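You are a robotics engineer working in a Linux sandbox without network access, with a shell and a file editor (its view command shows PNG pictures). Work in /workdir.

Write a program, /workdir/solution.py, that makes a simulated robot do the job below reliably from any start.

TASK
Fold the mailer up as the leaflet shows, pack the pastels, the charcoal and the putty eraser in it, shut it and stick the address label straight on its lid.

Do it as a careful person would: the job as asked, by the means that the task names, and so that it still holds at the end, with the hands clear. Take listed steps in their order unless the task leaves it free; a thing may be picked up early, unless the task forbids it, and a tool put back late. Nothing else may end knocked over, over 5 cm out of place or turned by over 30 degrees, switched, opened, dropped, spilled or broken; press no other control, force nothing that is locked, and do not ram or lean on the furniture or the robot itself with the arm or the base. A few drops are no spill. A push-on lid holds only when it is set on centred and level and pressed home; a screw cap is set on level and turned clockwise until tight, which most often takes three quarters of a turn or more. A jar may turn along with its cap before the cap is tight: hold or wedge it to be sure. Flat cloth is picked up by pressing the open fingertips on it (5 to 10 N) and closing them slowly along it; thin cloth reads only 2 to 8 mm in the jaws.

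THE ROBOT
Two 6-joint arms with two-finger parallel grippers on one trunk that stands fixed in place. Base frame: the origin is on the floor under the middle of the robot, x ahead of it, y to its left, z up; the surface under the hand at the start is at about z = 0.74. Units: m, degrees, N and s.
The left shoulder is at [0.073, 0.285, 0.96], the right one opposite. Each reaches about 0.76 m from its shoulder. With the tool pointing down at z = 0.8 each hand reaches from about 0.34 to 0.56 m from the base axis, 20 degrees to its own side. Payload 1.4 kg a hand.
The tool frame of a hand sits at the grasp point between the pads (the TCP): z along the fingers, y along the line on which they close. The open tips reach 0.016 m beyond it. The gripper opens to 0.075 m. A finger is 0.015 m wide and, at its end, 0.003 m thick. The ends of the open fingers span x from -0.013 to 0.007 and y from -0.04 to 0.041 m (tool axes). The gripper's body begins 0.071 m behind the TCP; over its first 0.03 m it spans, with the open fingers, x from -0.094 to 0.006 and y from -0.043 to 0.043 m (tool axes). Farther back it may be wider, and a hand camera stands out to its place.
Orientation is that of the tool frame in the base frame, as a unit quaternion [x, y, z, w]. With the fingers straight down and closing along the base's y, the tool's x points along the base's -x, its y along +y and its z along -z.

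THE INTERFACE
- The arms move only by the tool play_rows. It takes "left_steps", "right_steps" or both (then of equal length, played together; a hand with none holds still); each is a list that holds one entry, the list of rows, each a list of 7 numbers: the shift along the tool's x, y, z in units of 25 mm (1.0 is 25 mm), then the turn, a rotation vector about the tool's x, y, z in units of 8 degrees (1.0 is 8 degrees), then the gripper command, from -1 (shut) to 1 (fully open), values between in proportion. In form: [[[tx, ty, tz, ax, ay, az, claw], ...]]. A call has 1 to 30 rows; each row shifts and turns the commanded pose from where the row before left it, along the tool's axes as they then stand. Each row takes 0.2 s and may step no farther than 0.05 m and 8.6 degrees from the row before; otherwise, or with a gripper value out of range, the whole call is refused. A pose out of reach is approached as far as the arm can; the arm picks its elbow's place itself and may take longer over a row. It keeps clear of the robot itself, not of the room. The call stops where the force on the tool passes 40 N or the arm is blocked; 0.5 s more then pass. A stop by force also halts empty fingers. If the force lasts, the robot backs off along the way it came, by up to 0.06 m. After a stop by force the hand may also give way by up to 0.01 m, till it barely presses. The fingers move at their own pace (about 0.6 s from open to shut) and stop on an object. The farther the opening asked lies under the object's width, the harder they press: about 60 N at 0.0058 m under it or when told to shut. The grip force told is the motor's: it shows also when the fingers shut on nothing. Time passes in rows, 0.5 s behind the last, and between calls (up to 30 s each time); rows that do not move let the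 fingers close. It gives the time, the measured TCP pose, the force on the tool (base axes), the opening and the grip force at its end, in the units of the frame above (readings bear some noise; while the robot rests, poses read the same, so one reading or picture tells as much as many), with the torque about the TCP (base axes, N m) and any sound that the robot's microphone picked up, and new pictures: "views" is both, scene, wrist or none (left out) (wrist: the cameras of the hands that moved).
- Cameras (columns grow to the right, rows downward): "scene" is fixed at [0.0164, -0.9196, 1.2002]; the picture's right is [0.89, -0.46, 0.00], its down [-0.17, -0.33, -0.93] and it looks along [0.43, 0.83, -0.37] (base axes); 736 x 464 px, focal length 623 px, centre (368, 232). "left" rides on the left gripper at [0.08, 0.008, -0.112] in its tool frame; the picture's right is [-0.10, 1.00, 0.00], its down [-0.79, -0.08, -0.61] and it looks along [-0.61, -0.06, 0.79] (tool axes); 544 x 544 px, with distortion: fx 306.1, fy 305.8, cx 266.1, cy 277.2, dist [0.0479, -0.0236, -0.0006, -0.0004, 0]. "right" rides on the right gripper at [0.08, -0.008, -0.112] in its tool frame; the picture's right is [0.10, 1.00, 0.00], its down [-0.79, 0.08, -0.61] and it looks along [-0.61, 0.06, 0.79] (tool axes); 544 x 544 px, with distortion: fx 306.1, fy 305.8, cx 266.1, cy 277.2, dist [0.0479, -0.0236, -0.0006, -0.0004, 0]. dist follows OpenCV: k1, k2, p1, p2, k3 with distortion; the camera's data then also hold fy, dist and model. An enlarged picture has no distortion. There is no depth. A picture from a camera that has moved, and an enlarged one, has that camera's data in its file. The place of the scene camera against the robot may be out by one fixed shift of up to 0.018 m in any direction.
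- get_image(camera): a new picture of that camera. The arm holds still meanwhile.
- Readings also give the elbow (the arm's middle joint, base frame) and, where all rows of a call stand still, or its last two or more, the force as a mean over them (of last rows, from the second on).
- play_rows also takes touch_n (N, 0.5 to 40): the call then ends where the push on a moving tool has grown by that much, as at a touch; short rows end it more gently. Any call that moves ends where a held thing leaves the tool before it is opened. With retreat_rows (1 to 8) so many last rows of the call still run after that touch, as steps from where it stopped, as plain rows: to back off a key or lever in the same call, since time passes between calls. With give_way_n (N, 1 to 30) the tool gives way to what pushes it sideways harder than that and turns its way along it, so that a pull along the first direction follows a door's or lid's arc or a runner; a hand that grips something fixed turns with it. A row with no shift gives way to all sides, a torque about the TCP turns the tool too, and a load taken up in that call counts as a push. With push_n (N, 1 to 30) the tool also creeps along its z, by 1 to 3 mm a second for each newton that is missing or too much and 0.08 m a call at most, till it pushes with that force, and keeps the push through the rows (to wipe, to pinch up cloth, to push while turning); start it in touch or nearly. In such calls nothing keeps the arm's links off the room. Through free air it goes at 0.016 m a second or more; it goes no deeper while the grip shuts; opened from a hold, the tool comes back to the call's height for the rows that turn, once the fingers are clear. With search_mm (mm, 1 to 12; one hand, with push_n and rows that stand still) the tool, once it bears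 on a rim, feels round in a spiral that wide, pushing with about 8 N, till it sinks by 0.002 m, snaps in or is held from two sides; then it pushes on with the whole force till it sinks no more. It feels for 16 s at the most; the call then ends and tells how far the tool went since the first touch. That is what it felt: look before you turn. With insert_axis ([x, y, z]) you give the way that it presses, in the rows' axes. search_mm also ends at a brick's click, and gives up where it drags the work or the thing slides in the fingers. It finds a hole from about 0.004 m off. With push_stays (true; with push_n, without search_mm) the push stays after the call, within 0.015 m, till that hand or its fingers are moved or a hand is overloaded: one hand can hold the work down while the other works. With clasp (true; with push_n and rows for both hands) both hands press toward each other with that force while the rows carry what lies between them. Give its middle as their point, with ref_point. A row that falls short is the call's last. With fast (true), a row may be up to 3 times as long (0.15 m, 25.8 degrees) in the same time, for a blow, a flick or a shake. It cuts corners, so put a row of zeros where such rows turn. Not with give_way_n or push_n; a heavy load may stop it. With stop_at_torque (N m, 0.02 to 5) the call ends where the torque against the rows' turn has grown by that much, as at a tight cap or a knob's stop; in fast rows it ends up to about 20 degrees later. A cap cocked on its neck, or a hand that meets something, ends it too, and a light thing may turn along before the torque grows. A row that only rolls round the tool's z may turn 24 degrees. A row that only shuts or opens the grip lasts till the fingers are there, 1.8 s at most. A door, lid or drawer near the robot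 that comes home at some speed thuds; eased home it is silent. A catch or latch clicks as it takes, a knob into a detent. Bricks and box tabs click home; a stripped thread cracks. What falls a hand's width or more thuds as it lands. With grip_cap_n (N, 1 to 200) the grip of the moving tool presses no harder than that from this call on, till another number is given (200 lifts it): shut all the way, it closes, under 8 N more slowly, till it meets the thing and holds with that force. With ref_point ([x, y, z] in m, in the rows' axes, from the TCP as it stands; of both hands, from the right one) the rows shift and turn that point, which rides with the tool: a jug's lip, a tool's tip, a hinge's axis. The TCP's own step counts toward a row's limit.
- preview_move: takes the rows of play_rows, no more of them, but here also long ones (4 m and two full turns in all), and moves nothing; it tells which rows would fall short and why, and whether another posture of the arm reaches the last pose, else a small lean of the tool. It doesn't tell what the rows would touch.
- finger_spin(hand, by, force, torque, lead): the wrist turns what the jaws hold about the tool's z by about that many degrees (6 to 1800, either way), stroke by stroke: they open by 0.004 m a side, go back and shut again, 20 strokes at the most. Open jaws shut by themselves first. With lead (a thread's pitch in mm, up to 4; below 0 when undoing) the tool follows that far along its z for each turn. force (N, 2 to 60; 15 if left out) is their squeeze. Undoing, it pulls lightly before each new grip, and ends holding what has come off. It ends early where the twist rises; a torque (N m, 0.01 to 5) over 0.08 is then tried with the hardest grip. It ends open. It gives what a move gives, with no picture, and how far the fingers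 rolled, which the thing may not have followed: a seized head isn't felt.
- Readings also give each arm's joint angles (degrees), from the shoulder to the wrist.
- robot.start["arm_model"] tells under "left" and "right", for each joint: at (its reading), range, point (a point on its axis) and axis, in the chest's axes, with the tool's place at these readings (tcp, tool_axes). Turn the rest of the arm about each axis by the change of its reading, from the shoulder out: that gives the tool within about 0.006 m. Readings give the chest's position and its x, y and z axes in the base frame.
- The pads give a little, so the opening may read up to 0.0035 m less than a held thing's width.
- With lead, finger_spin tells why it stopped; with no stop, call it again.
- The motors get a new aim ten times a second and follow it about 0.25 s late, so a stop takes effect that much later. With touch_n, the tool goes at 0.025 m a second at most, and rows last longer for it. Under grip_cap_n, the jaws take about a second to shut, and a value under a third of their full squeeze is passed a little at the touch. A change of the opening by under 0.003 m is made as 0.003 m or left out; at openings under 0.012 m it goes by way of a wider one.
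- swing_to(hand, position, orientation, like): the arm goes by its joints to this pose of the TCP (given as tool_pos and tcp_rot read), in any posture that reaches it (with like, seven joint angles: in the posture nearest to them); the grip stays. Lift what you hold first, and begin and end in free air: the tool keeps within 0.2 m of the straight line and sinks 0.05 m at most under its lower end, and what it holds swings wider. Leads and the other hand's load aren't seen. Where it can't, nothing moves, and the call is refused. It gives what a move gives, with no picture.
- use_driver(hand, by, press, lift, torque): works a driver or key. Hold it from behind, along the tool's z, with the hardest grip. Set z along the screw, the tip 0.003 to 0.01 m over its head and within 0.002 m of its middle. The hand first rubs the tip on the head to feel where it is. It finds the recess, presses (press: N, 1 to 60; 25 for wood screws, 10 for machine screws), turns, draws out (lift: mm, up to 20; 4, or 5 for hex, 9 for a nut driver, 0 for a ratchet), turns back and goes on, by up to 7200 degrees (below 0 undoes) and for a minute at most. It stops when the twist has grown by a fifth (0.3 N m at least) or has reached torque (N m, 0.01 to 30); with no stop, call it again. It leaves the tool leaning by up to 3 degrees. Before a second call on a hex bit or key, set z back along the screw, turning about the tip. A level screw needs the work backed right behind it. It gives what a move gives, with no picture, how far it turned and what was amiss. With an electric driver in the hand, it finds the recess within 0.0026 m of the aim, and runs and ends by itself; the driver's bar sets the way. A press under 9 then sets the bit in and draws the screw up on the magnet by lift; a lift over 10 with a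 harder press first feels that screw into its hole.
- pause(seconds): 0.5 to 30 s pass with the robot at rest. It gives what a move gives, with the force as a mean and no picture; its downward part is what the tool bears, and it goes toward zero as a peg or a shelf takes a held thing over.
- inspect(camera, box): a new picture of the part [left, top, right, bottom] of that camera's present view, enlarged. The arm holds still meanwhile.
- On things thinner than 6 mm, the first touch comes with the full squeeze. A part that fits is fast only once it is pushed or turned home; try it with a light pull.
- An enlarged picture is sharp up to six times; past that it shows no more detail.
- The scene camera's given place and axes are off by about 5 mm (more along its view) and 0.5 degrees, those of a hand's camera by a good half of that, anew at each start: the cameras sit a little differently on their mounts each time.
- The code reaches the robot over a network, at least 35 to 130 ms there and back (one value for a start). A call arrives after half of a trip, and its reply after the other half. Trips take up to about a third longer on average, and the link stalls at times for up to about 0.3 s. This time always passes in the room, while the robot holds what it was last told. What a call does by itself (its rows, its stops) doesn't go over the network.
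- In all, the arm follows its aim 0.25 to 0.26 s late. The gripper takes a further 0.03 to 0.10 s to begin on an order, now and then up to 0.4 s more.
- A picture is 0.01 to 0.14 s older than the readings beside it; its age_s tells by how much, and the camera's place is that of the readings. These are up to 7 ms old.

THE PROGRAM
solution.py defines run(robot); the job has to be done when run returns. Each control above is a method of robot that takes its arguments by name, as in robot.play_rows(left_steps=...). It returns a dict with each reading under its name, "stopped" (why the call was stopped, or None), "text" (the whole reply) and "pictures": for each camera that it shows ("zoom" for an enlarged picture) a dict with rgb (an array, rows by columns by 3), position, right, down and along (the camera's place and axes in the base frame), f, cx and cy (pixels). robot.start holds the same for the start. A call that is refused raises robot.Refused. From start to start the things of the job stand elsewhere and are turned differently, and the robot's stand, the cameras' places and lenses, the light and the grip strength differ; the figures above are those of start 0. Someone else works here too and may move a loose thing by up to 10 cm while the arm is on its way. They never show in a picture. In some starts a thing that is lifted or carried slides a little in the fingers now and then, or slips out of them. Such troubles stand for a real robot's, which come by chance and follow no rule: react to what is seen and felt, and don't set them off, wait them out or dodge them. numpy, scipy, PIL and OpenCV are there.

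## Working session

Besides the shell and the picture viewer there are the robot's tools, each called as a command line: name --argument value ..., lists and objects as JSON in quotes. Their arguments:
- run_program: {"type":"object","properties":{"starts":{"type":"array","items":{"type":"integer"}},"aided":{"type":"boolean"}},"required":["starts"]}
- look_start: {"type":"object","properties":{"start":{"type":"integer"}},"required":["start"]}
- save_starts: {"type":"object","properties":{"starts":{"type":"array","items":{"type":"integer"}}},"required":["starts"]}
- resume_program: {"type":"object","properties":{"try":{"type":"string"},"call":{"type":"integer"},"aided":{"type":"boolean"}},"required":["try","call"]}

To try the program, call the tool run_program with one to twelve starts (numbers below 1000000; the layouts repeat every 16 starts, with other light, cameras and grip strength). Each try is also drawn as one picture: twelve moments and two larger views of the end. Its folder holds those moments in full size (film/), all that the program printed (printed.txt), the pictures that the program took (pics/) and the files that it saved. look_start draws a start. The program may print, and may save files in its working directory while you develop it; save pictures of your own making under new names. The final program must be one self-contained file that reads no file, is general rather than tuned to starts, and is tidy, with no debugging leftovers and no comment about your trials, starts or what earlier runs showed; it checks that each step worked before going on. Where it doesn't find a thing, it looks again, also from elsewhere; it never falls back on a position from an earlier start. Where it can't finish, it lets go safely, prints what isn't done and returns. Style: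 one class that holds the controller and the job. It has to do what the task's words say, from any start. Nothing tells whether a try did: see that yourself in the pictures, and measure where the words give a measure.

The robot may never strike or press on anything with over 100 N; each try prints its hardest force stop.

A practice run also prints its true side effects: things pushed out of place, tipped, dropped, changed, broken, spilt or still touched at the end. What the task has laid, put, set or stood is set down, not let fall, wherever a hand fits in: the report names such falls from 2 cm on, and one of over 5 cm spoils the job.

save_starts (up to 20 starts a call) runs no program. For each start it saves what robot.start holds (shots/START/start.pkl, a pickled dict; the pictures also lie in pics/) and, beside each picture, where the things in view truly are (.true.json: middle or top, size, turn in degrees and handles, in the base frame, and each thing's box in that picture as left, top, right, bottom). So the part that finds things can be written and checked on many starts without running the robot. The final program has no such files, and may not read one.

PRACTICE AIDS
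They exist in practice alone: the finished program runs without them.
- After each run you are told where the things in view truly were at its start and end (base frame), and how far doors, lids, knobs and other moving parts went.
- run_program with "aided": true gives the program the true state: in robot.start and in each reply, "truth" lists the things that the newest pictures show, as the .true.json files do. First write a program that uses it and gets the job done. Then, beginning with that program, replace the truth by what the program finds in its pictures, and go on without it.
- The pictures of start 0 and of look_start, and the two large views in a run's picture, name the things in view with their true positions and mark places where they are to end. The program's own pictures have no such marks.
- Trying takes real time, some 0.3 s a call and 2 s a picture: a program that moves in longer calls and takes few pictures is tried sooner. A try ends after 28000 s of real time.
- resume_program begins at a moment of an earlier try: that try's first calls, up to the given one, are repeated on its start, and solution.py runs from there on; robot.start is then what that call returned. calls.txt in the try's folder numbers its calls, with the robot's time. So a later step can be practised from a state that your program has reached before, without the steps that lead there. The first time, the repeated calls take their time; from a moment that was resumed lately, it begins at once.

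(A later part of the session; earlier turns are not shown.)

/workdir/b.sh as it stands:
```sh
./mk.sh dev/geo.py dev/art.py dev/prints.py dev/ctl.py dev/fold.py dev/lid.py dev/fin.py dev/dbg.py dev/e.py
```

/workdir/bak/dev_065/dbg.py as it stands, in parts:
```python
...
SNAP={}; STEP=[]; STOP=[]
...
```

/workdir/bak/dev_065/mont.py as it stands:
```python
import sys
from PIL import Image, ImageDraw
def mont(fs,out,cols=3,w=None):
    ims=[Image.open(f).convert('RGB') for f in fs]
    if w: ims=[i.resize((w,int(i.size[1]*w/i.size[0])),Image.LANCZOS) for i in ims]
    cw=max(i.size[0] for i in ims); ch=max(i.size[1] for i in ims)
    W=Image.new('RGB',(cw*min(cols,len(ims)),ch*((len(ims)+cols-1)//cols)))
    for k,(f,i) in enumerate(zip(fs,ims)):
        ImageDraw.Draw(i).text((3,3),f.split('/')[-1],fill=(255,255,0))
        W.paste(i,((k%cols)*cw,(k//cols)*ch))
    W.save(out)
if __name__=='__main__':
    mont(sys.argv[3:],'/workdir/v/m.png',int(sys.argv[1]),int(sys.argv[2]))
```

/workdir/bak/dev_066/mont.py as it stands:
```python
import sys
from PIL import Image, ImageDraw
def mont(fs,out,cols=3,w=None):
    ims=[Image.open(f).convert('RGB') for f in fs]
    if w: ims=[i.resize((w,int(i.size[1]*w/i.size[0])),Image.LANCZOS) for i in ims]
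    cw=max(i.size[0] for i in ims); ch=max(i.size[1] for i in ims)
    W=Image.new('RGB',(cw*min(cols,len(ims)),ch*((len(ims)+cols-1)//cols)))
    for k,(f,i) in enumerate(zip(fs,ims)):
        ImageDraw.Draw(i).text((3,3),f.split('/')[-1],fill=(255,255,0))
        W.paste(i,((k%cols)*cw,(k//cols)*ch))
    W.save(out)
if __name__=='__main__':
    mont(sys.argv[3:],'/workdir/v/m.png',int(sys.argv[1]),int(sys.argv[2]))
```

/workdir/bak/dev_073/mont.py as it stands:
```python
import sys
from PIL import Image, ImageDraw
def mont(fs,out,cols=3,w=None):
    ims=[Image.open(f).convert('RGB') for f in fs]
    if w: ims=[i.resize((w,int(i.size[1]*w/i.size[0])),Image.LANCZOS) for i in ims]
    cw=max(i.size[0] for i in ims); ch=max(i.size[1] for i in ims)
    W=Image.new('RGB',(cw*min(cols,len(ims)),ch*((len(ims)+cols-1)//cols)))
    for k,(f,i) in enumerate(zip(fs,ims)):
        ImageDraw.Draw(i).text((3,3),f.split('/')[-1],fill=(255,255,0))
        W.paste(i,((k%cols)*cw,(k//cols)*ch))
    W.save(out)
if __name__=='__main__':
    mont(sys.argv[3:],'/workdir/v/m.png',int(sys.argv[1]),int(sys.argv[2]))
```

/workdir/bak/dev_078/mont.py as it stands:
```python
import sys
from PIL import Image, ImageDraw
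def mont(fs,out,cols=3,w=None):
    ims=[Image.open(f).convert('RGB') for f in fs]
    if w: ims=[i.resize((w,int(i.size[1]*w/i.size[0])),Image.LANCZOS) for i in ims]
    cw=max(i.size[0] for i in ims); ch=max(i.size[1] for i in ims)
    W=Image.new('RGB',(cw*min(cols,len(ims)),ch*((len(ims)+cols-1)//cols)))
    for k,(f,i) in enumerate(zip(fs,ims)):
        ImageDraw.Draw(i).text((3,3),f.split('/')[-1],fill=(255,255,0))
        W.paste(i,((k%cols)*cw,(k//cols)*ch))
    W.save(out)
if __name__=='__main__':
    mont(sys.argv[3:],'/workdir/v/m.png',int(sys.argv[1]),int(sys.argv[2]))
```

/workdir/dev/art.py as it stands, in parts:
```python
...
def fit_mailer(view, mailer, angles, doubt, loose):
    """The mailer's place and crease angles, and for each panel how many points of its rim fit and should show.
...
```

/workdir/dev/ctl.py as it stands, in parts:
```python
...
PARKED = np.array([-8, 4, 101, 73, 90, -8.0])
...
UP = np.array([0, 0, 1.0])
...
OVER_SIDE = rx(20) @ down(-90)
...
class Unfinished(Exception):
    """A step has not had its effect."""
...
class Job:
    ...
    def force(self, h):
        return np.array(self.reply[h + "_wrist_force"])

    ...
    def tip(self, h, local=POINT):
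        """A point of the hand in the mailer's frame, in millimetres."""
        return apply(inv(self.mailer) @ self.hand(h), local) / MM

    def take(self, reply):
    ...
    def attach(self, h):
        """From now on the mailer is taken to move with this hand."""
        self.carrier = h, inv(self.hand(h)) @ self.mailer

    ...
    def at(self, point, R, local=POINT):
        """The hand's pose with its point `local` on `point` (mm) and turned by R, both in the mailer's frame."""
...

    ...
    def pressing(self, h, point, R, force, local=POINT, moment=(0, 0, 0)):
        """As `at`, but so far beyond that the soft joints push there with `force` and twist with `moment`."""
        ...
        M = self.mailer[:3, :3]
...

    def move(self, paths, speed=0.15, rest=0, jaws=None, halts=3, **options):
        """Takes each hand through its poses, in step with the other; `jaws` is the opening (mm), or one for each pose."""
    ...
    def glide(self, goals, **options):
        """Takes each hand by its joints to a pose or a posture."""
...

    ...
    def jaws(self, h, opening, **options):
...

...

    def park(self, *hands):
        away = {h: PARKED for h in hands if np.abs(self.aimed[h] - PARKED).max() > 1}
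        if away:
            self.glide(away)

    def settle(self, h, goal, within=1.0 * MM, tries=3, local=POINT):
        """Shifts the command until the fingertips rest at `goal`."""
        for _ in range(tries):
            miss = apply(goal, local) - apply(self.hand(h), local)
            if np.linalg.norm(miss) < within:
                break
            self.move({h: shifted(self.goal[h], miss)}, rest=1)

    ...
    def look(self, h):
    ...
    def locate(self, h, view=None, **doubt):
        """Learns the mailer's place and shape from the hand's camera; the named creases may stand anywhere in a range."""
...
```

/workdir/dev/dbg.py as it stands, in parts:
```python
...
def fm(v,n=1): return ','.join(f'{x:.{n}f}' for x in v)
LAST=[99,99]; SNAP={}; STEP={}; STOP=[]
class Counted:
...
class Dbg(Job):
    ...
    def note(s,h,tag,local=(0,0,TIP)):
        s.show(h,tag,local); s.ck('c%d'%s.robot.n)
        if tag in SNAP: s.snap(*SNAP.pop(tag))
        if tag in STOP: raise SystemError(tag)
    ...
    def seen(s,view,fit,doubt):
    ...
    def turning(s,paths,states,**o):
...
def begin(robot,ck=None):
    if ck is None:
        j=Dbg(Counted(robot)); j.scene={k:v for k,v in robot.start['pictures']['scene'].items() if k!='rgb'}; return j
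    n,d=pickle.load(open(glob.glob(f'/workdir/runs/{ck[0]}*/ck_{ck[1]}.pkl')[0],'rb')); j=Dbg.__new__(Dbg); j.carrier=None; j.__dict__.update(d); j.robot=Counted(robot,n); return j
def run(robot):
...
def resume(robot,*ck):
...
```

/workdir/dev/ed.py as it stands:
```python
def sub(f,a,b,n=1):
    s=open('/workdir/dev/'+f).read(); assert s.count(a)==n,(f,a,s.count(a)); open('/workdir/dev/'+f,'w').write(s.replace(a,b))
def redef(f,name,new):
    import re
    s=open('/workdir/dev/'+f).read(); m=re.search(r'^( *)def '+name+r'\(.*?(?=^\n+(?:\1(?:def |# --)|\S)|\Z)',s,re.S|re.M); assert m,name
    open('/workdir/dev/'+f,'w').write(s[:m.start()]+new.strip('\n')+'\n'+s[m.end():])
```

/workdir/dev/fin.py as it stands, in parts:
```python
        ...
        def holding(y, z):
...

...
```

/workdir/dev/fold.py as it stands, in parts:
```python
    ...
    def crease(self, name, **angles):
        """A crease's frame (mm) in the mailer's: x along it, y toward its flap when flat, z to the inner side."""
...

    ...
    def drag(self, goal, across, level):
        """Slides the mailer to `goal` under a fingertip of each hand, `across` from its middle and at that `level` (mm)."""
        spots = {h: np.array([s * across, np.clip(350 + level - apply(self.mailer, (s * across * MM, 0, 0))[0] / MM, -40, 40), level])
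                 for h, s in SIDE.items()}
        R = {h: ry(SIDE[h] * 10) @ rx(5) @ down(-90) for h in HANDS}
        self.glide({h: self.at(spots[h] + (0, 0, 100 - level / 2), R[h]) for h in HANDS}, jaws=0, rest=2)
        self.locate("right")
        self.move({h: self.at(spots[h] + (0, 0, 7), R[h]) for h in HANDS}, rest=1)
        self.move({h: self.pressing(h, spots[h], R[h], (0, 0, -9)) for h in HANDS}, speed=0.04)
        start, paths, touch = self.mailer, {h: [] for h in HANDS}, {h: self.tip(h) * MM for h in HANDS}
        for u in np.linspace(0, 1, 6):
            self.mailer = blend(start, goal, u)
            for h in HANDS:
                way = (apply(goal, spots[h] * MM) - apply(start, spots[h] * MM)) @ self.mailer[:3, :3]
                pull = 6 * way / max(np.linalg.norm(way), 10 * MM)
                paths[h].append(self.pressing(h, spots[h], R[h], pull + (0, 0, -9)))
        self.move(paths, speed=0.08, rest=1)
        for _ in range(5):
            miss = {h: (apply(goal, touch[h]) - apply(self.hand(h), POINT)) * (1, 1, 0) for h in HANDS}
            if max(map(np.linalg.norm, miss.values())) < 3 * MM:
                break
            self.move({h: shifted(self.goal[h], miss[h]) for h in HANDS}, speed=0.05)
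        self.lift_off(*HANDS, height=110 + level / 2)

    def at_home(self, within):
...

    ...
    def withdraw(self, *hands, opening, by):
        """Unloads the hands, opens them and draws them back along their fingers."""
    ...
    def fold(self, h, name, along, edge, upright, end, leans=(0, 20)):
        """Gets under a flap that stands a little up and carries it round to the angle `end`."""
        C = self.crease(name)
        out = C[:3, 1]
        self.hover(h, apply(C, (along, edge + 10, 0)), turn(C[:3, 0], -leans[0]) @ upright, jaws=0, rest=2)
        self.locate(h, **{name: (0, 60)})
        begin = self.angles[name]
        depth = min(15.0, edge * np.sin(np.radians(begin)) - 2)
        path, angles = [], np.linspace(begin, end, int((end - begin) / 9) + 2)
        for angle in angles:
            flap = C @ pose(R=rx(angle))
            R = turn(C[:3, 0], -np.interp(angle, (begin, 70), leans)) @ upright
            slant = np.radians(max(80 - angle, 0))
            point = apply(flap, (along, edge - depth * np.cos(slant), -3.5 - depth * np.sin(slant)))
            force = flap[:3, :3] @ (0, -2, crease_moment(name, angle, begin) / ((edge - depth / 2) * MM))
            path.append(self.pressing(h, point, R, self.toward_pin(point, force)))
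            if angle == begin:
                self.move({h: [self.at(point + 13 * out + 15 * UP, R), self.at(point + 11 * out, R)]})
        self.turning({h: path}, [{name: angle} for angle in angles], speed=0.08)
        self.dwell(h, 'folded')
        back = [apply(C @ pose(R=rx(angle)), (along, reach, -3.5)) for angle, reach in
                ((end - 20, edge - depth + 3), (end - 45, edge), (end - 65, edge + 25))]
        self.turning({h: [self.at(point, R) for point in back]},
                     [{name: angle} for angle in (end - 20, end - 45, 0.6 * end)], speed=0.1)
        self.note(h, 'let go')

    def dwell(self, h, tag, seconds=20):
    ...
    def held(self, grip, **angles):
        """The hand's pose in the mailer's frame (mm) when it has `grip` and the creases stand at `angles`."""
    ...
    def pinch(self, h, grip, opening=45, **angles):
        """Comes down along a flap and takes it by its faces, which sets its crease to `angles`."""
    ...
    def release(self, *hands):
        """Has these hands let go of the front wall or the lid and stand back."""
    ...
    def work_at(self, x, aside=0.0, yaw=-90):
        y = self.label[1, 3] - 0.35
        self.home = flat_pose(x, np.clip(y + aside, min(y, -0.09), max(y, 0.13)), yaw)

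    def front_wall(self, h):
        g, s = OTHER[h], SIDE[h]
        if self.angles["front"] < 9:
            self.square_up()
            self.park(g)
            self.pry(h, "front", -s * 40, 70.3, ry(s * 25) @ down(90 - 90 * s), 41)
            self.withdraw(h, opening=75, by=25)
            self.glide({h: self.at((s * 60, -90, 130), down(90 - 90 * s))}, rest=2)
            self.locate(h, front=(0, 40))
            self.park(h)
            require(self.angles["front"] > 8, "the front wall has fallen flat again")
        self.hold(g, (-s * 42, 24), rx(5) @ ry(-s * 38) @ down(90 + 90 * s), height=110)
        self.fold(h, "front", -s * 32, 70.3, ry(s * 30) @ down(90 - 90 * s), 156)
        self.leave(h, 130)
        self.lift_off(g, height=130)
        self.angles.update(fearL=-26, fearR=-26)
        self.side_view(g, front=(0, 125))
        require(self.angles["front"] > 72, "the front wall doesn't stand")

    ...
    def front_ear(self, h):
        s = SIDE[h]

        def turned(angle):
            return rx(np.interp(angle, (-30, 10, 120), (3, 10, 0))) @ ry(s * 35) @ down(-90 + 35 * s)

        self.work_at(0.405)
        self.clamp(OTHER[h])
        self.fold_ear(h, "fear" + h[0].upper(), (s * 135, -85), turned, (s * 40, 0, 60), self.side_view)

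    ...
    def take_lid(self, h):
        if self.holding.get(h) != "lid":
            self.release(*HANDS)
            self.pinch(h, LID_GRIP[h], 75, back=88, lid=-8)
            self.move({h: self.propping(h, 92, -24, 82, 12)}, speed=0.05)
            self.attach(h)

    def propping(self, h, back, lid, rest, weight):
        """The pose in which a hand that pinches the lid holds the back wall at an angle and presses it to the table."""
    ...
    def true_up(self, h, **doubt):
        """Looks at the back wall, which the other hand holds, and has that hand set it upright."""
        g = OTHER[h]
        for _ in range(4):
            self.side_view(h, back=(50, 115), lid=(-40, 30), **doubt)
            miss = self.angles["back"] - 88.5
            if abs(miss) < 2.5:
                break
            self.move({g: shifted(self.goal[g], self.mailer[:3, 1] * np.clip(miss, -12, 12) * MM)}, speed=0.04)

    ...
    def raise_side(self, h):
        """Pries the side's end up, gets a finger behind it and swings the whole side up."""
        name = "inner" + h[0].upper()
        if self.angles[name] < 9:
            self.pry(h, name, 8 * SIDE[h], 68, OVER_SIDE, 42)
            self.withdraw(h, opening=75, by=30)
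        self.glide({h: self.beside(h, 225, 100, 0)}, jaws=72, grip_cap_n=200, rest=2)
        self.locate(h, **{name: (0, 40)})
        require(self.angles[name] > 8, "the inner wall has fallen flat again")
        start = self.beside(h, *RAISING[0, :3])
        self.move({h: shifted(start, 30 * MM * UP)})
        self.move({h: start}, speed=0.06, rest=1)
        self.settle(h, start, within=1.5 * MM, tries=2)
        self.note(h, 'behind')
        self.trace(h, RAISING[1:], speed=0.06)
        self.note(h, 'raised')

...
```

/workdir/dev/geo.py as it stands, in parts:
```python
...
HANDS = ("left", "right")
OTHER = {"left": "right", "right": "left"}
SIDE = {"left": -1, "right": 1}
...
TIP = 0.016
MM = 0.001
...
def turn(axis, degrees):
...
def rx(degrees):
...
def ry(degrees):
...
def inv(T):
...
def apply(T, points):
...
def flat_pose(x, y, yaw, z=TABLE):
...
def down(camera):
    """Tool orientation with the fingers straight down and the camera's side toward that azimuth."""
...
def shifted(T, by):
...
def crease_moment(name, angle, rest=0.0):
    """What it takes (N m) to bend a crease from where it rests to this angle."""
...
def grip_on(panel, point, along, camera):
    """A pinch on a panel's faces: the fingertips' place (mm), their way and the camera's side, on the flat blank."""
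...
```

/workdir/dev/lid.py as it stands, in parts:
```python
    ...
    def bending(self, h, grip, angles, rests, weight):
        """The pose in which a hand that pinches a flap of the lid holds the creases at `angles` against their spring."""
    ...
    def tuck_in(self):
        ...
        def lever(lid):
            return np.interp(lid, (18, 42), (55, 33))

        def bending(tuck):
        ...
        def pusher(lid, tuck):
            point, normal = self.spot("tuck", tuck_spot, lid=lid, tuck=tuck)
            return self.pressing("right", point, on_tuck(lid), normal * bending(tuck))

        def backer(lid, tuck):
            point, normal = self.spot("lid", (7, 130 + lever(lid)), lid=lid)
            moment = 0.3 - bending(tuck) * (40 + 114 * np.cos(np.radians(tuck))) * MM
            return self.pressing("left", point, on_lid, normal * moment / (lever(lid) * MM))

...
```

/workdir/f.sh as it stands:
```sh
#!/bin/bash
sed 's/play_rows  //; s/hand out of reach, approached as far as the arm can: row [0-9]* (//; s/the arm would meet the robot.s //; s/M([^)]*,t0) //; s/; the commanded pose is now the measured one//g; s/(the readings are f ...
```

resume_program --try "079_start0" --call 110 --aided true

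```text
start 0: the program ran to its end; ended at 265 s after 29 calls; force stops 1, the hardest at 49 N; side effects: none; picture: runs/082_start0/film.png
truly, at the start (base frame, m): mailer middle [0.307, -0.049, 0.741], turned -68.0 degrees; pastels middle [0.428, -0.384, 0.757], turned -81.0 degrees; mailer inside top [0.311, -0.048, 0.743], turned -68.0 degrees; charcoal middle [0.354, -0.392, 0.756], turned -87.0 degrees; putty eraser middle [0.291, -0.409, 0.756], turned -76.0 degrees; label middle [0.348, 0.33, 0.815], turned -90.0 degrees; mailer left outer wall middle [0.257, 0.075, 0.741], turned to -0.0 degrees (shut 90.0, open 0.0); mailer right inner wall middle [0.386, -0.245, 0.741], turned to 0.0 degrees (shut 90.0, open 0.0); mailer front wall middle [0.22, -0.084, 0.741], turned to 0.0 degrees (shut 90.0, open 0.0); picking board middle [0.364, -0.391, 0.744], turned -84.0 degrees; mailer left front ear middle [0.175, 0.029, 0.741], turned to -0.0 degrees (shut 90.0, open 0.0); mailer right wall top middle [0.371, -0.21, 0.741], turned to 0.0 degrees (shut 90.0, open 0.0); mailer back wall middle [0.395, -0.014, 0.741], turned to -0.0 degrees (shut 90.0, open 0.0); mailer left wall top middle [0.243, 0.111, 0.741], turned to 0.0 degrees (shut 90.0, open 0.0); mailer right front ear middle [0.266, -0.197, 0.741], turned to -0.0 degrees (shut 90.0, open 0.0); mailer left back ear middle [0.348, 0.098, 0.741], turned to 0.0 degrees (shut 90.0, open 0.0)
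truly, at the end (base frame, m): mailer middle [0.373, -0.024, 0.741], turned -90.0 degrees; pastels middle [0.428, -0.384, 0.757], turned -81.0 degrees; mailer inside top [0.377, -0.024, 0.743], turned -90.0 degrees; charcoal middle [0.354, -0.392, 0.756], turned -87.0 degrees; putty eraser middle [0.291, -0.409, 0.756], turned -76.0 degrees; label middle [0.348, 0.33, 0.815], turned -90.0 degrees; label feeder middle [0.374, 0.33, 0.777], turned -90.0 degrees; picking board middle [0.364, -0.391, 0.744], turned -84.0 degrees; mailer right inner wall middle [0.373, -0.235, 0.742], turned to -0.0 degrees (shut 90.0, open 0.0); mailer right wall top middle [0.373, -0.197, 0.742], turned to 0.0 degrees (shut 90.0, open 0.0); folded orange t-shirt middle [0.372, 0.535, 0.771], turned -89.0 degrees; mailer left inner wall middle [0.373, 0.187, 0.742], turned to 0.0 degrees (shut 90.0, open 0.0); folded orange t-shirt middle [0.381, 0.528, 0.75], turned -91.0 degrees; mailer right front ear middle [0.282, -0.146, 0.751], turned to 0.0 degrees (shut 90.0, open 0.0); mailer right outer wall middle [0.373, -0.158, 0.742], turned to 0.0 degrees (shut 90.0, open 0.0); mailer left wall top middle [0.373, 0.149, 0.742], turned to 0.1 degrees (shut 90.0, open 0.0)
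truly, parts that move: mailer left outer wall turns from 90 (shut) to 0 (open) degrees: -0 at the start, -0 to 0.1 on the way, 0 at the end; mailer right inner wall turns from 90 (shut) to 0 (open) degrees: 0 at the start, 0 to 0 on the way, -0 at the end; mailer front wall turns from 90 (shut) to 0 (open) degrees: 0 at the start, 0 to 39.4 on the way, 16.3 at the end; mailer left front ear turns from 90 (shut) to 0 (open) degrees: -0 at the start, -0 to -0 on the way, 0 at the end; mailer right wall top turns from 90 (shut) to 0 (open) degrees: 0 at the start, 0 to 0.1 on the way, 0 at the end; mailer back wall turns from 90 (shut) to 0 (open) degrees: -0 at the start, -0 to -0 on the way, -0 at the end; mailer left wall top turns from 90 (shut) to 0 (open) degrees: 0 at the start, 0 to 0.1 on the way, 0.1 at the end; mailer right front ear turns from 90 (shut) to 0 (open) degrees: -0 at the start, -0 to -0 on the way, 0 at the end
```

```bash
cd /workdir && cat runs/082*/log.txt | ./f.sh 200; python3 dev/mont.py 1 900 $(ls runs/082*/pics/*zoom*.png | head -1)
```

```text
111 hover r p 33.6,-140.2,107.8 d -2,1,2 F -2,1,-1 g0 
[ 49.6  -4.2 136.3  22.2  71.5 -33. ]
112 z60 r p 34.9,-139.3,58.7 d -3,1,1 F -1,-1,2 g0 
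113 z30 r p 37.1,-140.8,28.2 d -5,3,2 F -1,-0,3 g0 
114 z19 r p 35.9,-139.7,17.8 d -4,2,1 F 1,-1,2 g0 
115 z10 r p 36.6,-139.6,8.7 d -5,2,1 F -0,-1,2 g0 
116 z4 r p 36.1,-138.4,3.3 d -4,0,1 F -0,-1,2 g0 
[ 48.8  15.9 147.6  -8.8  70.9 -33.7]
117 snap 
   # 118 play_rows stopped in row 3 (right hand): the force on the tool passed its limit at 49 N  stopped in row 3 (right hand): the force on the tool passed its limit at 49 N 
118 stop r p 33.7,-140.6,2.3 d 0,0,0 F 3,1,12 g0 
119 snap 
left off 3.0,-2.2,-2.0,-20.2,8.5,-4.8 half 2.7,0.1,0.8,-5.2,12.0,-6.9
dt 0.799999999999983
left off -0.6,-0.6,1.1,-2.1,-0.5,1.9 half 3.1,-1.4,0.3,-5.2,11.0,-7.9
right off 2.0,0.5,-0.6,13.1,-8.4,-0.3 half 2.1,0.1,0.6,4.1,11.0,3.8
dt 0.7999999999999545
right off 0.7,-0.2,0.1,0.1,-2.4,-2.1 half 0.6,0.6,1.6,7.1,11.0,5.8
```

View /workdir/v/m.png

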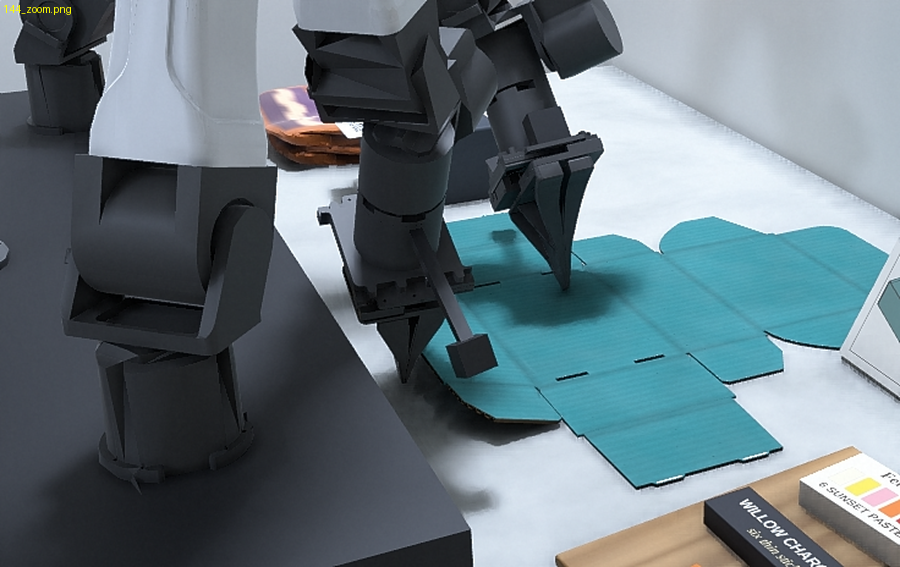

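```bash
cd /workdir && python3 - <<'E'
exec(open('dev/ed.py').read())
redef('ctl.py','park','''
    def park(self, *hands):
        """Takes the hands out of the way, where one that has been halted gets an exact aim again."""
        away = {h: PARKED for h in hands if np.abs(self.aimed[h] - PARKED).max() > 1}
        if away:
            self.glide(away)
        for h in sorted(self.adrift.intersection(hands)):
            T = self.command[h]
            self.take(self.robot.swing_to(hand=h, position=T[:3, 3].tolist(), like=self.reply[h + "_joint angles"],
                                          orientation=Rotation.from_matrix(T[:3, :3]).as_quat().tolist()))
            self.adrift.remove(h)
''')
sub('fold.py','''        spots = {h: np.array([s * across, np.clip(350 + level - apply(self.mailer, (s * across * MM, 0, 0))[0] / MM, -40, 40), level])
                 for h, s in SIDE.items()}''','''        ahead = {h: 350 + level - apply(self.mailer, (s * across * MM, 0, 0))[0] / MM for h, s in SIDE.items()}
        spots = {h: np.array([s * across, np.clip(ahead[h], -40, 100 if level < 10 else 40), level]) for h, s in SIDE.items()}''')
sub('fold.py','''        self.move(paths, speed=0.08, rest=1)
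        for _ in range(5):''','''        self.mailer = start
        self.move(paths, speed=0.08, rest=1)
        self.mailer = goal
        for _ in range(5):''')
redef('fold.py','pry','''
    def pry(self, h, name, along, edge, upright, rise, slack=2.5, press=28):
        """Lifts a flat flap with one hand: a fingertip pins the card at the crease, the other squeezes the flap's
        cut edge, and the hand rolls about the first."""
        C, gap = self.crease(name), min(edge + 6, 74)
        axis, out = C[:3, 0], C[:3, 1]
        side = np.sign(upright[:, 1] @ out)
        corner = -0.007 * np.sign(upright[2, 0]) * (abs(upright[2, 0]) > 0.1)
        outer, R = np.array([corner, side * gap / 2 * MM, TIP]), turn(axis, -2.4) @ upright
        middle, foot = outer * (1, 0, 1), apply(C, (along, edge + slack, -1.5))

        def rolled(angle):
            return self.pressing(h, pin, turn(axis, angle) @ R, -press * UP, inner, crease_moment(name, angle) * axis)

        self.glide({h: self.at(foot + 100 * UP, rx(15) @ R, outer)}, jaws=gap)
        for bias in (1.2, 1.2, 1.5, 0.9, 1.2, 1.5):
            self.move({h: self.at(foot + 30 * UP, R, outer)}, jaws=gap, rest=2)
            self.locate(h)
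            over = self.at(foot + 7 * UP, R, outer)
            self.move({h: over}, speed=0.08, rest=1)
            self.settle(h, over, local=outer)
            spot = apply(inv(self.mailer) @ self.goal[h], middle) / MM * (1, 1, 0) - 1.5 * UP
            self.move({h: [self.at(spot, R, middle)] * 3 + [self.pressing(h, spot, R, (3 - press) * UP, middle, moment * axis)
                                                            for moment in (0.3, bias)]}, speed=0.03, rest=1)
            self.note(h, 'down', outer)
            self.move({h: shifted(self.goal[h], np.clip(self.force(h)[2] - press, -6, 4) / 2 * MM * UP)})
            self.jaws(h, gap - 20, grip_cap_n=9, rest=6)
            inner = np.array([corner, -side * self.gap(h) / 2, TIP])
            pin, spare = self.tip(h, inner) * (1, 1, 0) + 3 * UP, self.gap(h) / MM - edge
            self.note(h, 'pinned', inner)
            if spare > -5:
                flex = self.goal[h][:3, 3] - rolled(0)[:3, 3]
                for angles, squeeze in (((2, 4, 8), 9), (np.linspace(8, rise, 7), 13)):
                    self.turning({h: [shifted(rolled(angle), flex * (1 - angle / rise)) for angle in angles]},
                                 [{name: angle} for angle in angles], speed=0.06, rest=1, grip_cap_n=squeeze)
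                    self.note(h, 'pried' if squeeze > 9 else 'lifted', inner)
                if self.gap(h) > (edge - 9) * MM:
                    self.dwell(h, 'held', 8)
                    self.angles[name] = 15
                    return
            self.angles[name] = 0
            self.withdraw(h, opening=gap, by=25)
            foot = foot + out * (2.5 if spare < -13 else min(spare + 1.5, 0))
        raise Unfinished(f"the {name} flap can't be lifted")
''')
sub('fold.py','ry(s * 25) @ down(90 - 90 * s), 41)','ry(s * 25) @ down(90 - 90 * s), 41, slack=0.5)')
sub('fold.py','68, OVER_SIDE, 42)','68, OVER_SIDE, 42, slack=3.5)')
sub('fold.py','''        self.locate(h, **{name: (0, 60)})
        begin = self.angles[name]
        depth = min(15.0, edge * np.sin(np.radians(begin)) - 2)''','''        self.locate(h, **{name: (0, 100)})
        begin = self.angles[name]
        depth = min(14.0, edge * np.sin(np.radians(begin)) - 6.5)''')
sub('fold.py','''                self.move({h: [self.at(point + 13 * out + 15 * UP, R), self.at(point + 11 * out, R)]})''','''                self.move({h: self.at(point + 13 * out + 20 * UP, R)})
                self.move({h: self.at(point + 11 * out, R)}, speed=0.05)''')
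sub('fold.py','self.home = flat_pose(x, np.clip','self.home = flat_pose(min(x, self.label[0, 3] + 0.08), np.clip')
redef('fold.py','clamp','''
    def clamp(self, h, lean=25, front=89):
        """Holds the mailer by its front wall, slides it to its working place and presses it to the table."""
        s = SIDE[h]
        if self.holding.get(h) != "front" or h in self.adrift:
            self.release(*HANDS)
            self.clamping = grip_on("front", (s * 45, -105), (-s * np.tan(np.radians(lean)), 1), (s, 0))
            self.pinch(h, self.clamping, front=89)
        elif self.at_home(10):
            return
        self.carrier, grip = None, self.clamping
        self.mailer = self.home
        self.move({h: self.at(*self.held(grip, front=89))}, speed=0.06, rest=1)
        self.turning({h: [self.pressing(h, *self.held(grip, front=front), -18 * UP)]}, [{"front": front}], speed=0.04)
        self.attach(h)
        self.pin = self.held(grip)[0]
        self.note(h, 'clamped')
''')
sub('fold.py','self.clamp(OTHER[h])\n        self.fold_ear','self.clamp(OTHER[h], front=86.5)\n        self.fold_ear')
sub('fold.py','''            self.move({h: self.propping(h, 92, -24, 82, 12)}, speed=0.05)
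            self.attach(h)
''','''        elif h not in self.adrift:
            return
        self.carrier = None
        self.turning({h: [self.propping(h, 92, -24, 82, 12)]}, [{"back": 92, "lid": -24}], speed=0.05)
        self.attach(h)
''')
sub('fold.py','miss = self.angles["back"] - 88.5','miss = self.angles["back"] - (88.5 if self.angles["bear" + h[0].upper()] > 66 else 87)')
sub('dbg.py',"j.carrier=None;","j.carrier=None; j.adrift=set();")
E
./b.sh; python3 dev/t8.py 1 5 5 10 12 15 | cut -c1-120; for s in 3 7 13 14; do awk '/===== 4 /,/===== 8/' runs/079_start$s/log.txt | grep -E " (miss|bent|let go|forked|pressed|creased|inserted|propped) " | sed -E 's/M\([^)]*\) //; s/ p [^ ]* d [^ ]* / /' | cut -c1-110 | tr '\n' ';' | cut -c1-1500; echo; done
```

```text
built
5 (0.252, 0.032, -71.665)
   leaflet 13 drag:461<slide_home<square_up r
   leaflet 15 lift_off:435<drag<slide_home<square_up r
   body 31 pry:507<front_wall l
   body 34 jaws:288<pry<front_wall l
   body 36 pry:515<front_wall l
   body 40 fold:587<front_wall l
   body 13 push_round:628<fold_ear<front_ear r
   body 25 push_round:634<fold_ear<front_ear r
10 (0.3, 0.011, -94.736)
   leaflet 9 drag:461<slide_home<square_up r
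   leaflet 12 lift_off:435<drag<slide_home<square_up r
   body 33 pry:507<front_wall l
   body 36 jaws:288<pry<front_wall l
   body 37 pry:515<front_wall l
   body 40 fold:587<front_wall l
   body 13 push_round:628<fold_ear<front_ear r
   body 25 push_round:634<fold_ear<front_ear r
12 (0.253, 0.022, -95.526)
   leaflet -15 drag:461<slide_home<square_up r
   leaflet -15 lift_off:435<drag<slide_home<square_up r
   body 31 pry:507<front_wall l
   body 34 jaws:288<pry<front_wall l
   body 36 pry:515<front_wall l
   body 40 fold:587<front_wall l
   body 13 push_round:628<fold_ear<front_ear r
   body 25 push_round:634<fold_ear<front_ear r
15 (0.332, 0.062, -100.452)
   body 31 pry:507<front_wall l
   body 34 jaws:288<pry<front_wall l
   body 36 pry:515<front_wall l
   body 40 fold:587<front_wall l
   body 13 push_round:628<fold_ear<front_ear r
   body 25 push_round:634<fold_ear<front_ear r
127 miss -3 l F -1,4,-2 g0 fearL=143;128 bent l F -1,2,-2 g0 fearL=144;130 let go l F 0,0,-2 g0 fearL=86;171 bent r F 2,-0,11 g2 back=144 bearR=-18 lid=-41 wingR=-0;172 propped r F 1,-5,8 g2 back=94 bearR=-7 lid=-29 wingR=1;188 miss -4 l F -2,-4,2 g0 back=90 bearL=140 lid=-27;189 bent l F -2,-3,3 g0 ;191 let go l F 1,-0,-2 g0 bearL=83;219 inserted l F -2,-1,2 g36 ;222 creased l F 0,-0,-2 g48 innerL=16 outerL=32 topL=42;224 forked l F -1,-3,3 g31 bearL=90 fearL=90 front=85 innerL=63 outerL=90 topL=95;232 pressed l F -1,-1,26 g0 innerL=93 topL=86;250 miss -5 r F 5,-4,2 g0 bearR=140;251 bent r F 3,-3,2 g0 ;253 let go r F -3,2,-1 g0 bearR=83;281 inserted r F 2,-3,3 g36 ;284 creased r F -5,5,-0 g50 innerR=18 topR=42;286 forked r F 5,-3,2 g32 bearR=90 fearR=90 innerR=58 outerR=90 topR=99;297 pressed r F 2,-2,27 g0 back=89 front=89 innerR=90 lid=-21 topR=90;

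122 miss -0 r F 1,2,1 g0 fearR=134;123 bent r F 1,3,1 g0 ;125 let go r F 1,4,-2 g0 fearR=80;166 bent l F -2,0,11 g2 back=144 bearL=-19 lid=-42;167 propped l F 1,-5,8 g2 back=95 bearL=-8 lid=-31 wingL=2;183 miss -3 r F 3,-3,2 g0 back=90 bearR=141;184 bent r F 3,-3,2 g0 bearR=142;186 let go r F -2,2,-1 g0 bearR=85;213 inserted r F 1,-0,3 g36 back=91;216 creased r F -0,0,-2 g50 innerR=19 outerR=31 topR=41;218 forked r F 2,-4,3 g32 bearR=90 fearR=89 front=83 innerR=78 outerR=89 topR=81;226 pressed r F 1,-2,26 g0 innerR=99;244 miss -6 l F -3,-4,2 g0 bearL=145;245 bent l F -3,-4,2 g0 back=91;247 let go l F 1,2,-1 g0 bearL=86;274 inserted l F -2,-4,2 g36 innerL=24;277 creased l F 3,4,-0 g50 front=90 innerL=19 topL=42 wingL=-1;279 forked l F -4,-2,3 g31 bearL=90 fearL=90 innerL=58 outerL=90 topL=99;290 pressed l F -0,-1,26 g0 back=89 innerL=90 topL=90;

138 miss -2 l F -1,1,-0 g0 fearL=141;139 bent l F -2,2,-0 g0 fearL=142;141 let go l F -0,-0,-2 g0 fearL=85;181 bent r F 2,-0,10 g2 back=145 bearR=-20 lid=-41 wingR=-0;182 propped r F -1,-6,7 g2 back=95 bearR=-8 lid=-32 wingR=1;195 miss -3 l F -2,-5,2 g0 back=89 bearL=137 lid=-27 wingR=2;196 bent l F -1,-4,2 g0 ;198 let go l F 1,-1,-2 g0 bearL=82;227 inserted l F -1,1,2 g36 ;230 creased l F 1,0,-2 g48 innerL=16 outerL=31 topL=44;234 forked l F -2,-1,1 g31 back=88 bearL=90 fearL=90 front=85 innerL=65 lid=-27 outerL=90 topL=94;242 pressed l F -0,-1,27 g0 innerL=92 topL=89;260 miss -4 r F 3,-4,3 g0 bearR=136;261 bent r F 3,-3,2 g0 bearR=136;263 let go r F -2,2,-2 g0 bearR=81;293 inserted r F 1,-1,2 g36 ;296 creased r F -4,3,-0 g48 fearR=81 innerR=19 topR=43;298 forked r F 3,-2,3 g30 bearR=90 fearR=90 innerR=60 outerR=90 topR=99;309 pressed r F 0,-1,28 g0 back=89 innerR=93 topR=87;

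127 miss -3 l F -2,5,-2 g0 fearL=144;128 bent l F -2,4,-1 g0 ;130 let go l F 0,0,-1 g0 fearL=86;170 bent r F 2,-0,11 g2 back=142 bearR=-12 lid=-41 wingR=-2;171 propped r F -1,-2,4 g2 back=83 bearR=-1 lid=-18 wingR=2;190 miss -4 l F -2,-1,1 g0 back=89 bearL=141 lid=-26 wingR=2;191 bent l F -1,-1,2 g0 ;193 let go l F 0,1,-2 g0 bearL=84;221 inserted l F -0,0,2 g36 ;224 creased l F 0,1,-2 g48 back=89 innerL=17 lid=-26 topL=42;226 forked l F -1,-3,2 g32 bearL=90 fearL=90 front=85 innerL=62 outerL=90 topL=96;234 pressed l F 1,0,24 g0 front=88 innerL=91 topL=89;252 miss -5 r F 3,-3,2 g0 back=89 bearR=140;253 bent r F 3,-4,1 g0 ;255 let go r F -1,2,-1 g0 bearR=84;282 inserted r F 2,-2,2 g36 ;285 creased r F -5,4,1 g51 innerR=18 topR=42;287 forked r F 5,-3,3 g31 bearR=90 fearR=90 innerR=57 outerR=90 topR=99;298 pressed r F -1,0,24 g0 innerR=90 outerR=90 topR=90;
```

```bash
cd /workdir && python3 - <<'E'
exec(open('dev/ed.py').read())
sub('fold.py','''        ahead = {h: 350 + level - apply(self.mailer, (s * across * MM, 0, 0))[0] / MM for h, s in SIDE.items()}
        spots = {h: np.array([s * across, np.clip(ahead[h], -40, 100 if level < 10 else 40), level]) for h, s in SIDE.items()}''','''        ahead = {h: 350 + level - apply(self.mailer, (s * across * MM, 0, 0))[0] / MM for h, s in SIDE.items()}
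        spots = {h: np.array([s * across, np.clip(ahead[h], -40, max(40, ahead[h] - level - 55)), level]) for h, s in SIDE.items()}''')
sub('fold.py','''            return rx(np.interp(angle, (-30, 10, 120), (3, 10, 0))) @ ry(s * 35) @ down(-90 + 35 * s)''','''            forward, swing = (np.interp(angle, (-30, 10, 40, 120), k) for k in ((3, 10, 8, 0), (68, 48, 35, 35)))
            return rx(forward) @ ry(s * 35) @ down(-90 + s * swing)''')
E
./b.sh; python3 dev/t8.py 1 1 5 10 12 15 2 0 | cut -c1-120;  CARD=14 python3 dev/t8.py 3 4 5 10 1 2 7| grep -v "clamp<\|clamp:" | cut -c1-120; grep -n "def fit_mailer" -A62 dev/art.py
```

```text
built
5 (0.252, 0.032, -71.665)
   body 39 drag:451<slide_home<square_up l
   body 33 drag:452<slide_home<square_up l
   body 33 drag:461<slide_home<square_up l
10 (0.3, 0.011, -94.736)
12 (0.253, 0.022, -95.526)
   body 38 drag:452<slide_home<square_up r
   body 38 drag:461<slide_home<square_up r
15 (0.332, 0.062, -100.452)
2 (0.336, -0.048, -61.728)
0 (0.307, -0.049, -68.116)
   body 42 drag:451<slide_home<square_up l
   body 36 drag:452<slide_home<square_up l
   body 36 drag:461<slide_home<square_up l
5 (0.252, 0.032, -71.665)
   card 10 push_round:628<fold_ear<front_ear r fearR
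   card -2 push_round:634<fold_ear<front_ear r fearR
   card -1 push_round:643<fold_ear<front_ear r fearR
   feeder 5 push_round:634<fold_ear<front_ear l
10 (0.3, 0.011, -94.736)
   card 10 push_round:628<fold_ear<front_ear r fearR
   card -2 push_round:634<fold_ear<front_ear r fearR
   card -1 push_round:643<fold_ear<front_ear r fearR
   feeder 5 push_round:634<fold_ear<front_ear l
1 (0.401, 0.117, -87.878)
   card 10 push_round:628<fold_ear<front_ear r fearR
   card -2 push_round:634<fold_ear<front_ear r fearR
   card -1 push_round:643<fold_ear<front_ear r fearR
2 (0.336, -0.048, -61.728)
   card 10 push_round:628<fold_ear<front_ear r fearR
   card -2 push_round:634<fold_ear<front_ear r fearR
   card -1 push_round:643<fold_ear<front_ear r fearR
7 (0.454, -0.063, -57.168)
   card 10 push_round:628<fold_ear<front_ear r fearR
   card -2 push_round:634<fold_ear<front_ear r fearR
   card -1 push_round:643<fold_ear<front_ear r fearR
76:def fit_mailer(view, mailer, angles, doubt, loose):
77-    """The mailer's place and crease angles, and for each panel how many points of its rim fit and should show.
78-
79-    `doubt` gives the range to search for each crease that may stand anywhere; the `loose` ones are about known."""
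80-    view.votes = cv2.resize((np.clip((view.teal - 0.22) * 12, -1, 1) * view.valid).astype("f4"), None, fx=0.5, fy=0.5,
81-                            interpolation=cv2.INTER_AREA)
82-    names = list(doubt) + [name for name in loose if name not in doubt]
83-    camera = inv(view.T)
84-
85-    def state(x):
86-        return (twist(x[3:9]) @ camera @ mailer @ flat_pose(*x[:3], 0), {**angles, **dict(zip(names, x[9:]))})
87-
88-    x = np.r_[np.zeros(9), [angles.get(name, 0.0) for name in names]]
89-    for step in (32, 16, 8, 4, 2):
90-        for i, name in enumerate(doubt, 9) if step in (32, 4) else ():
91-            trials = [np.r_[x[:i], angle, x[i + 1:]] for angle in np.arange(*doubt[name], 3.0)]
92-            x = max([x] + trials, key=lambda x: agreement(view, *state(x), edges=step < 8))
93-        sizes = np.r_[MM, MM, 0.3, np.zeros(6), np.full(len(doubt), 0.5), np.zeros(len(names) - len(doubt))]
94-        moves = [sign * step * d for d in np.diag(sizes)[sizes > 0] for sign in (1, -1)]
95-        best = agreement(view, *state(x), edges=False)
96-        for _ in range(6 if step > 2 else 0):
97-            scores = [agreement(view, *state(x + d), edges=False) for d in moves]
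98-            if max(scores) < best + 60 * step:
99-                break
100-            x, best = x + moves[int(np.argmax(scores))], max(scores)
101-    prior = x.copy()
102-    spread = np.r_[0.01, 0.01, 4, [MM] * 3, [0.005] * 3, np.full(len(names), 4.0)]
103-    for reach in (10, 7, 5, 3, 2, 2):
104-        pixels, normals, shown = shown_rim(view, *state(x))
105-        offset, strength = find_steps(view.chroma, pixels, normals, reach, -1)
106-        goal = pixels + (offset[:, None] + 0.3) * normals
107-        card = sample(view.teal, goal - 3 * normals)
108-        use = shown & (strength > 4) & (card > 0.2) & (sample(view.teal, goal + 1.5 * normals) < 0.75 * card)
109-        if use.sum() < 25:
110-            return None
111-        x, H, r = solve(lambda x: ((project(view, rim_edges(*state(x))[0][use]) - goal[use]) * normals[use]).sum(1),
112-                        x, prior, spread, max(reach * 0.4, 0.8), rounds=2)
113-    good = np.bincount(RIM.panel[use][np.abs(r) < 1.3], minlength=len(PANELS))
114-    return SimpleNamespace(mailer=mailer @ flat_pose(*x[:3], 0), angles=state(x)[1], T=state(x)[0],
115-                           sigma=np.sqrt(np.diag(np.linalg.inv(H))), share=good.sum() / shown.sum(),
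116-                           good=dict(zip(PANELS, good)),
117-                           shown=dict(zip(PANELS, np.bincount(RIM.panel[shown], minlength=len(PANELS)))))
```

```bash
cd /workdir && python3 - <<'E'
exec(open('dev/ed.py').read())
sub('fold.py','''            forward, swing = (np.interp(angle, (-30, 10, 40, 120), k) for k in ((3, 10, 8, 0), (68, 48, 35, 35)))
            return rx(forward) @ ry(s * 35) @ down(-90 + s * swing)''','''            swing, out, forward = (np.interp(angle, (-30, 10, 40, 120), k)
                                   for k in ((64, 42, 35, 35), (28, 32, 35, 35), (3, 10, 8, 0)))
            return rx(forward) @ ry(s * out) @ down(-90 + s * swing)''')
sub('lid.py','''            return np.interp(lid, (18, 42), (55, 33))''','''            return np.interp(lid, (18, 42), (55, 38))''')
sub('lid.py','''self.spot("tuck", tuck_spot, lid=lid, tuck=tuck)''','''self.spot("tuck", tuck_spot, 3, lid=lid, tuck=tuck)''')
sub('lid.py','''moment = 0.3 - bending(tuck) * (40 + 114 * np.cos(np.radians(tuck))) * MM''','''moment = 0.33 - bending(tuck) * (30 + 114 * np.cos(np.radians(tuck))) * MM''')
sub('dbg.py','''        if tag in SNAP:''','''        if tag in PEEK:
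            for g in HANDS:
                v=s.look(g); s.seen(v,fit_mailer(v,s.mailer,s.angles,PEEK[tag],['wingL','wingR']),PEEK[tag])
        if tag in SNAP:''')
sub('dbg.py','SNAP={};','SNAP={}; PEEK={};')
E
cat > dev/e.py <<'E'
def exp(robot):
    j=resume(robot,'079_start14','15'); LAST[:]=16,0
    for k in ('tuck42','tuck43','tuck66','tucked'): PEEK[k]=dict(lid=(20,90),tuck=(60,135))
    j.run(15)
E
./b.sh; CARD=14 python3 dev/t8.py 3 4 5 | grep -v "clamp<\|clamp:" | cut -c1-120
```

```text
built
5 (0.252, 0.032, -71.665)
   card 11 push_round:628<fold_ear<front_ear r fearR
   card -2 push_round:634<fold_ear<front_ear r fearR
   card -1 push_round:643<fold_ear<front_ear r fearR
```

resume_program --try "079_start14" --call 446 --aided true

```text
start 14: the program ran to its end; ended at 1175 s after 33 calls; force stops 0; side effects: none; picture: runs/083_start14/film.png
truly, at the start (base frame, m): mailer middle [0.439, 0.079, 0.741], turned -71.0 degrees; pastels middle [0.515, -0.298, 0.757], turned -102.0 degrees; mailer inside top [0.443, 0.08, 0.743], turned -71.0 degrees; charcoal middle [0.442, -0.278, 0.756], turned -108.0 degrees; putty eraser middle [0.378, -0.271, 0.756], turned -97.0 degrees; label middle [0.448, 0.43, 0.815], turned -90.0 degrees; picking board middle [0.452, -0.281, 0.744], turned -105.0 degrees; mailer left front ear middle [0.311, 0.162, 0.741], turned to -0.0 degrees (shut 90.0, open 0.0); mailer right front ear middle [0.391, -0.067, 0.741], turned to -0.0 degrees (shut 90.0, open 0.0); mailer front wall middle [0.35, 0.047, 0.741], turned to 0.0 degrees (shut 90.0, open 0.0); mailer left outer wall middle [0.395, 0.205, 0.741], turned to -0.0 degrees (shut 90.0, open 0.0); mailer right inner wall middle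 [0.509, -0.12, 0.741], turned to 0.0 degrees (shut 90.0, open 0.0); mailer left wall top middle [0.382, 0.242, 0.741], turned to 0.0 degrees (shut 90.0, open 0.0); mailer right wall top middle [0.496, -0.084, 0.741], turned to 0.0 degrees (shut 90.0, open 0.0); mailer left inner wall middle [0.369, 0.278, 0.741], turned to 0.0 degrees (shut 90.0, open 0.0); mailer right outer wall middle [0.483, -0.048, 0.741], turned to -0.0 degrees (shut 90.0, open 0.0)
truly, at the end (base frame, m): label middle [0.448, 0.43, 0.815], turned -90.0 degrees; mailer right wall top middle [0.384, -0.101, 0.813], turned to 89.7 degrees (shut 90.0, open 0.0); mailer right lid wing middle [0.386, -0.093, 0.784], turned to 89.2 degrees (shut 90.0, open 0.0); mailer right outer wall middle [0.384, -0.104, 0.777], turned to 89.6 degrees (shut 90.0, open 0.0); mailer lid middle [0.389, -0.006, 0.81], turned to 91.2 degrees (shut 90.0, open 0.0); mailer front wall middle [0.33, -0.003, 0.777], turned to 89.3 degrees (shut 90.0, open 0.0); mailer tuck flap middle [0.333, -0.003, 0.776], turned to 88.4 degrees (shut 90.0, open 0.0); mailer back wall middle [0.447, -0.009, 0.777], turned to 91.1 degrees (shut 90.0, open 0.0); picking board middle [0.452, -0.282, 0.744], turned -105.0 degrees; label feeder middle [0.474, 0.43, 0.777], turned -90.0 degrees; mailer left wall top middle [0.394, 0.089, 0.813], turned to 88.2 degrees (shut 90.0, open 0.0); mailer left lid wing middle [0.395, 0.081, 0.784], turned to 89.2 degrees (shut 90.0, open 0.0); mailer left inner wall middle [0.394, 0.085, 0.778], turned to 91.2 degrees (shut 90.0, open 0.0); mailer left outer wall middle [0.394, 0.092, 0.777], turned to 89.6 degrees (shut 90.0, open 0.0); mailer left back ear middle [0.426, 0.087, 0.775], turned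 to 89.5 degrees (shut 90.0, open 0.0); folded orange t-shirt middle [0.472, 0.635, 0.771], turned -89.0 degrees
truly, parts that move: mailer left front ear turns from 90 (shut) to 0 (open) degrees: -0 at the start, -55.2 to 143.8 on the way, 89.5 at the end; mailer right front ear turns from 90 (shut) to 0 (open) degrees: -0 at the start, -55.2 to 135.5 on the way, 89.5 at the end; mailer front wall turns from 90 (shut) to 0 (open) degrees: 0 at the start, -0.1 to 154.1 on the way, 89.3 at the end; mailer left outer wall turns from 90 (shut) to 0 (open) degrees: -0 at the start, -0 to 90 on the way, 89.6 at the end; mailer right inner wall turns from 90 (shut) to 0 (open) degrees: 0 at the start, 0 to 105.2 on the way, 89.7 at the end; mailer left wall top turns from 90 (shut) to 0 (open) degrees: 0 at the start, -0.8 to 95.8 on the way, 88.2 at the end; mailer right wall top turns from 90 (shut) to 0 (open) degrees: 0 at the start, -0.7 to 99.4 on the way, 89.7 at the end; mailer left inner wall turns from 90 (shut) to 0 (open) degrees: 0 at the start, 0 to 107.4 on the way, 91.2 at the end
```

```bash
cd /workdir; cat runs/083*/log.txt | sed 's/ topR=86(90) innerR=93(90)//' | ./f.sh 150; python3 dev/mont.py 4 330 $(ls runs/083*/pics/*.png | tail -9 | head -8)
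```

```text
===== 15 shut the lid call 446 t 1113.5 03:08:58
452 SEE r 0.79/256 mv -5.2,3.4,0.2 err -10,-2,0 lid=-1(-4) tuck=67(58)
455 lowered r p -4.7,-17.0,181.6 d -0,-1,2 F -3,3,0 g0 lid=15 tuck=75
458 backed l p 4.3,37.6,122.7 d 2,-5,2 F 2,8,-1 g0 lid=14
459 tuck42 l p 4.2,28.6,100.3 d -1,-5,-1 F -1,1,0 g0 lid=38 tuck=85 wingR=88
460 SEE l 1.00/82 mv 2.7,-13.6,0.1 err -8,-3,1 lid=42(38) tuck=81(85) topR=86(90)
461 SEE r 0.91/212 mv 4.8,-10.7,-0.4 err -6,-0,0 lid=42(38) tuck=83 topR=86(90)
461 tuck r p -5.6,-54.3,141.8 d 2,-1,-3 F -0,-1,3 g0 
462 tuck43 l p 3.9,24.5,97.4 d -8,-28,-5 F -1,9,9 g0 lid=40 tuck=125
463 SEE l 0.91/57 mv 1.6,-17.4,-0.2 err -9,-7,0 lid=44(40) tuck=113(126) topR=86(90)
464 SEE r 0.80/201 mv 6.3,-8.9,-0.4 err -4,2,0 lid=43(40) tuck=130(126) topR=86(90)
464 tuck r p -1.3,-38.7,123.4 d 4,7,4 F -0,-3,3 g0 
465 tuck66 l p 3.1,17.2,85.9 d -12,-16,-9 F -0,7,10 g0 lid=65 tuck=137 wingL=89 wingR=89
466 SEE l 0.96/127 mv 7.8,-16.3,-0.2 err -3,-6,0 lid=67(65) tuck=113(137) topR=86(90)
467 SEE r 0.94/151 mv 38.7,-6.5,-1.0 err 28,4,-0 lid=66 tuck=84(137) topR=86(90)
467 tuck r p -1.2,-44.5,86.1 d 1,8,10 F -1,-3,2 g0 
468 tuck68 l p 4.0,19.3,86.8 d -6,-6,-5 F 1,5,8 g0 tuck=123
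468 tuck r p -1.6,-53.3,83.2 d 1,3,4 F -1,-0,-1 g0 
469 tucked l p 1.6,18.5,80.2 d -12,-3,-8 F 2,3,5 g0 lid=77 tuck=100
470 SEE l 0.99/154 mv 4.4,-12.2,0.1 err -6,-2,1 lid=79(77) tuck=102
471 SEE r 0.60/114 mv 31.5,-0.5,-0.3 err 21,10,0 lid=79 tuck=72(100)
474 down r p 0.6,-39.6,71.9 d -1,-1,-3 F 1,-1,4 g0 lid=90 tuck=90
475 home r p 3.0,-42.5,66.1 d 21,-28,-23 F 2,-1,14 g0 lid=91 tuck=88
479 SEE r 0.62/252 mv -1.5,-18.1,0.2 err -10,-8,1 lid=86(91)
===== 16 lay the label on the lid call 479 t 1175.1 03:10:13
EXC SystemError('last') ['exp:1995', 'run:1870', 'starting:1911']
```

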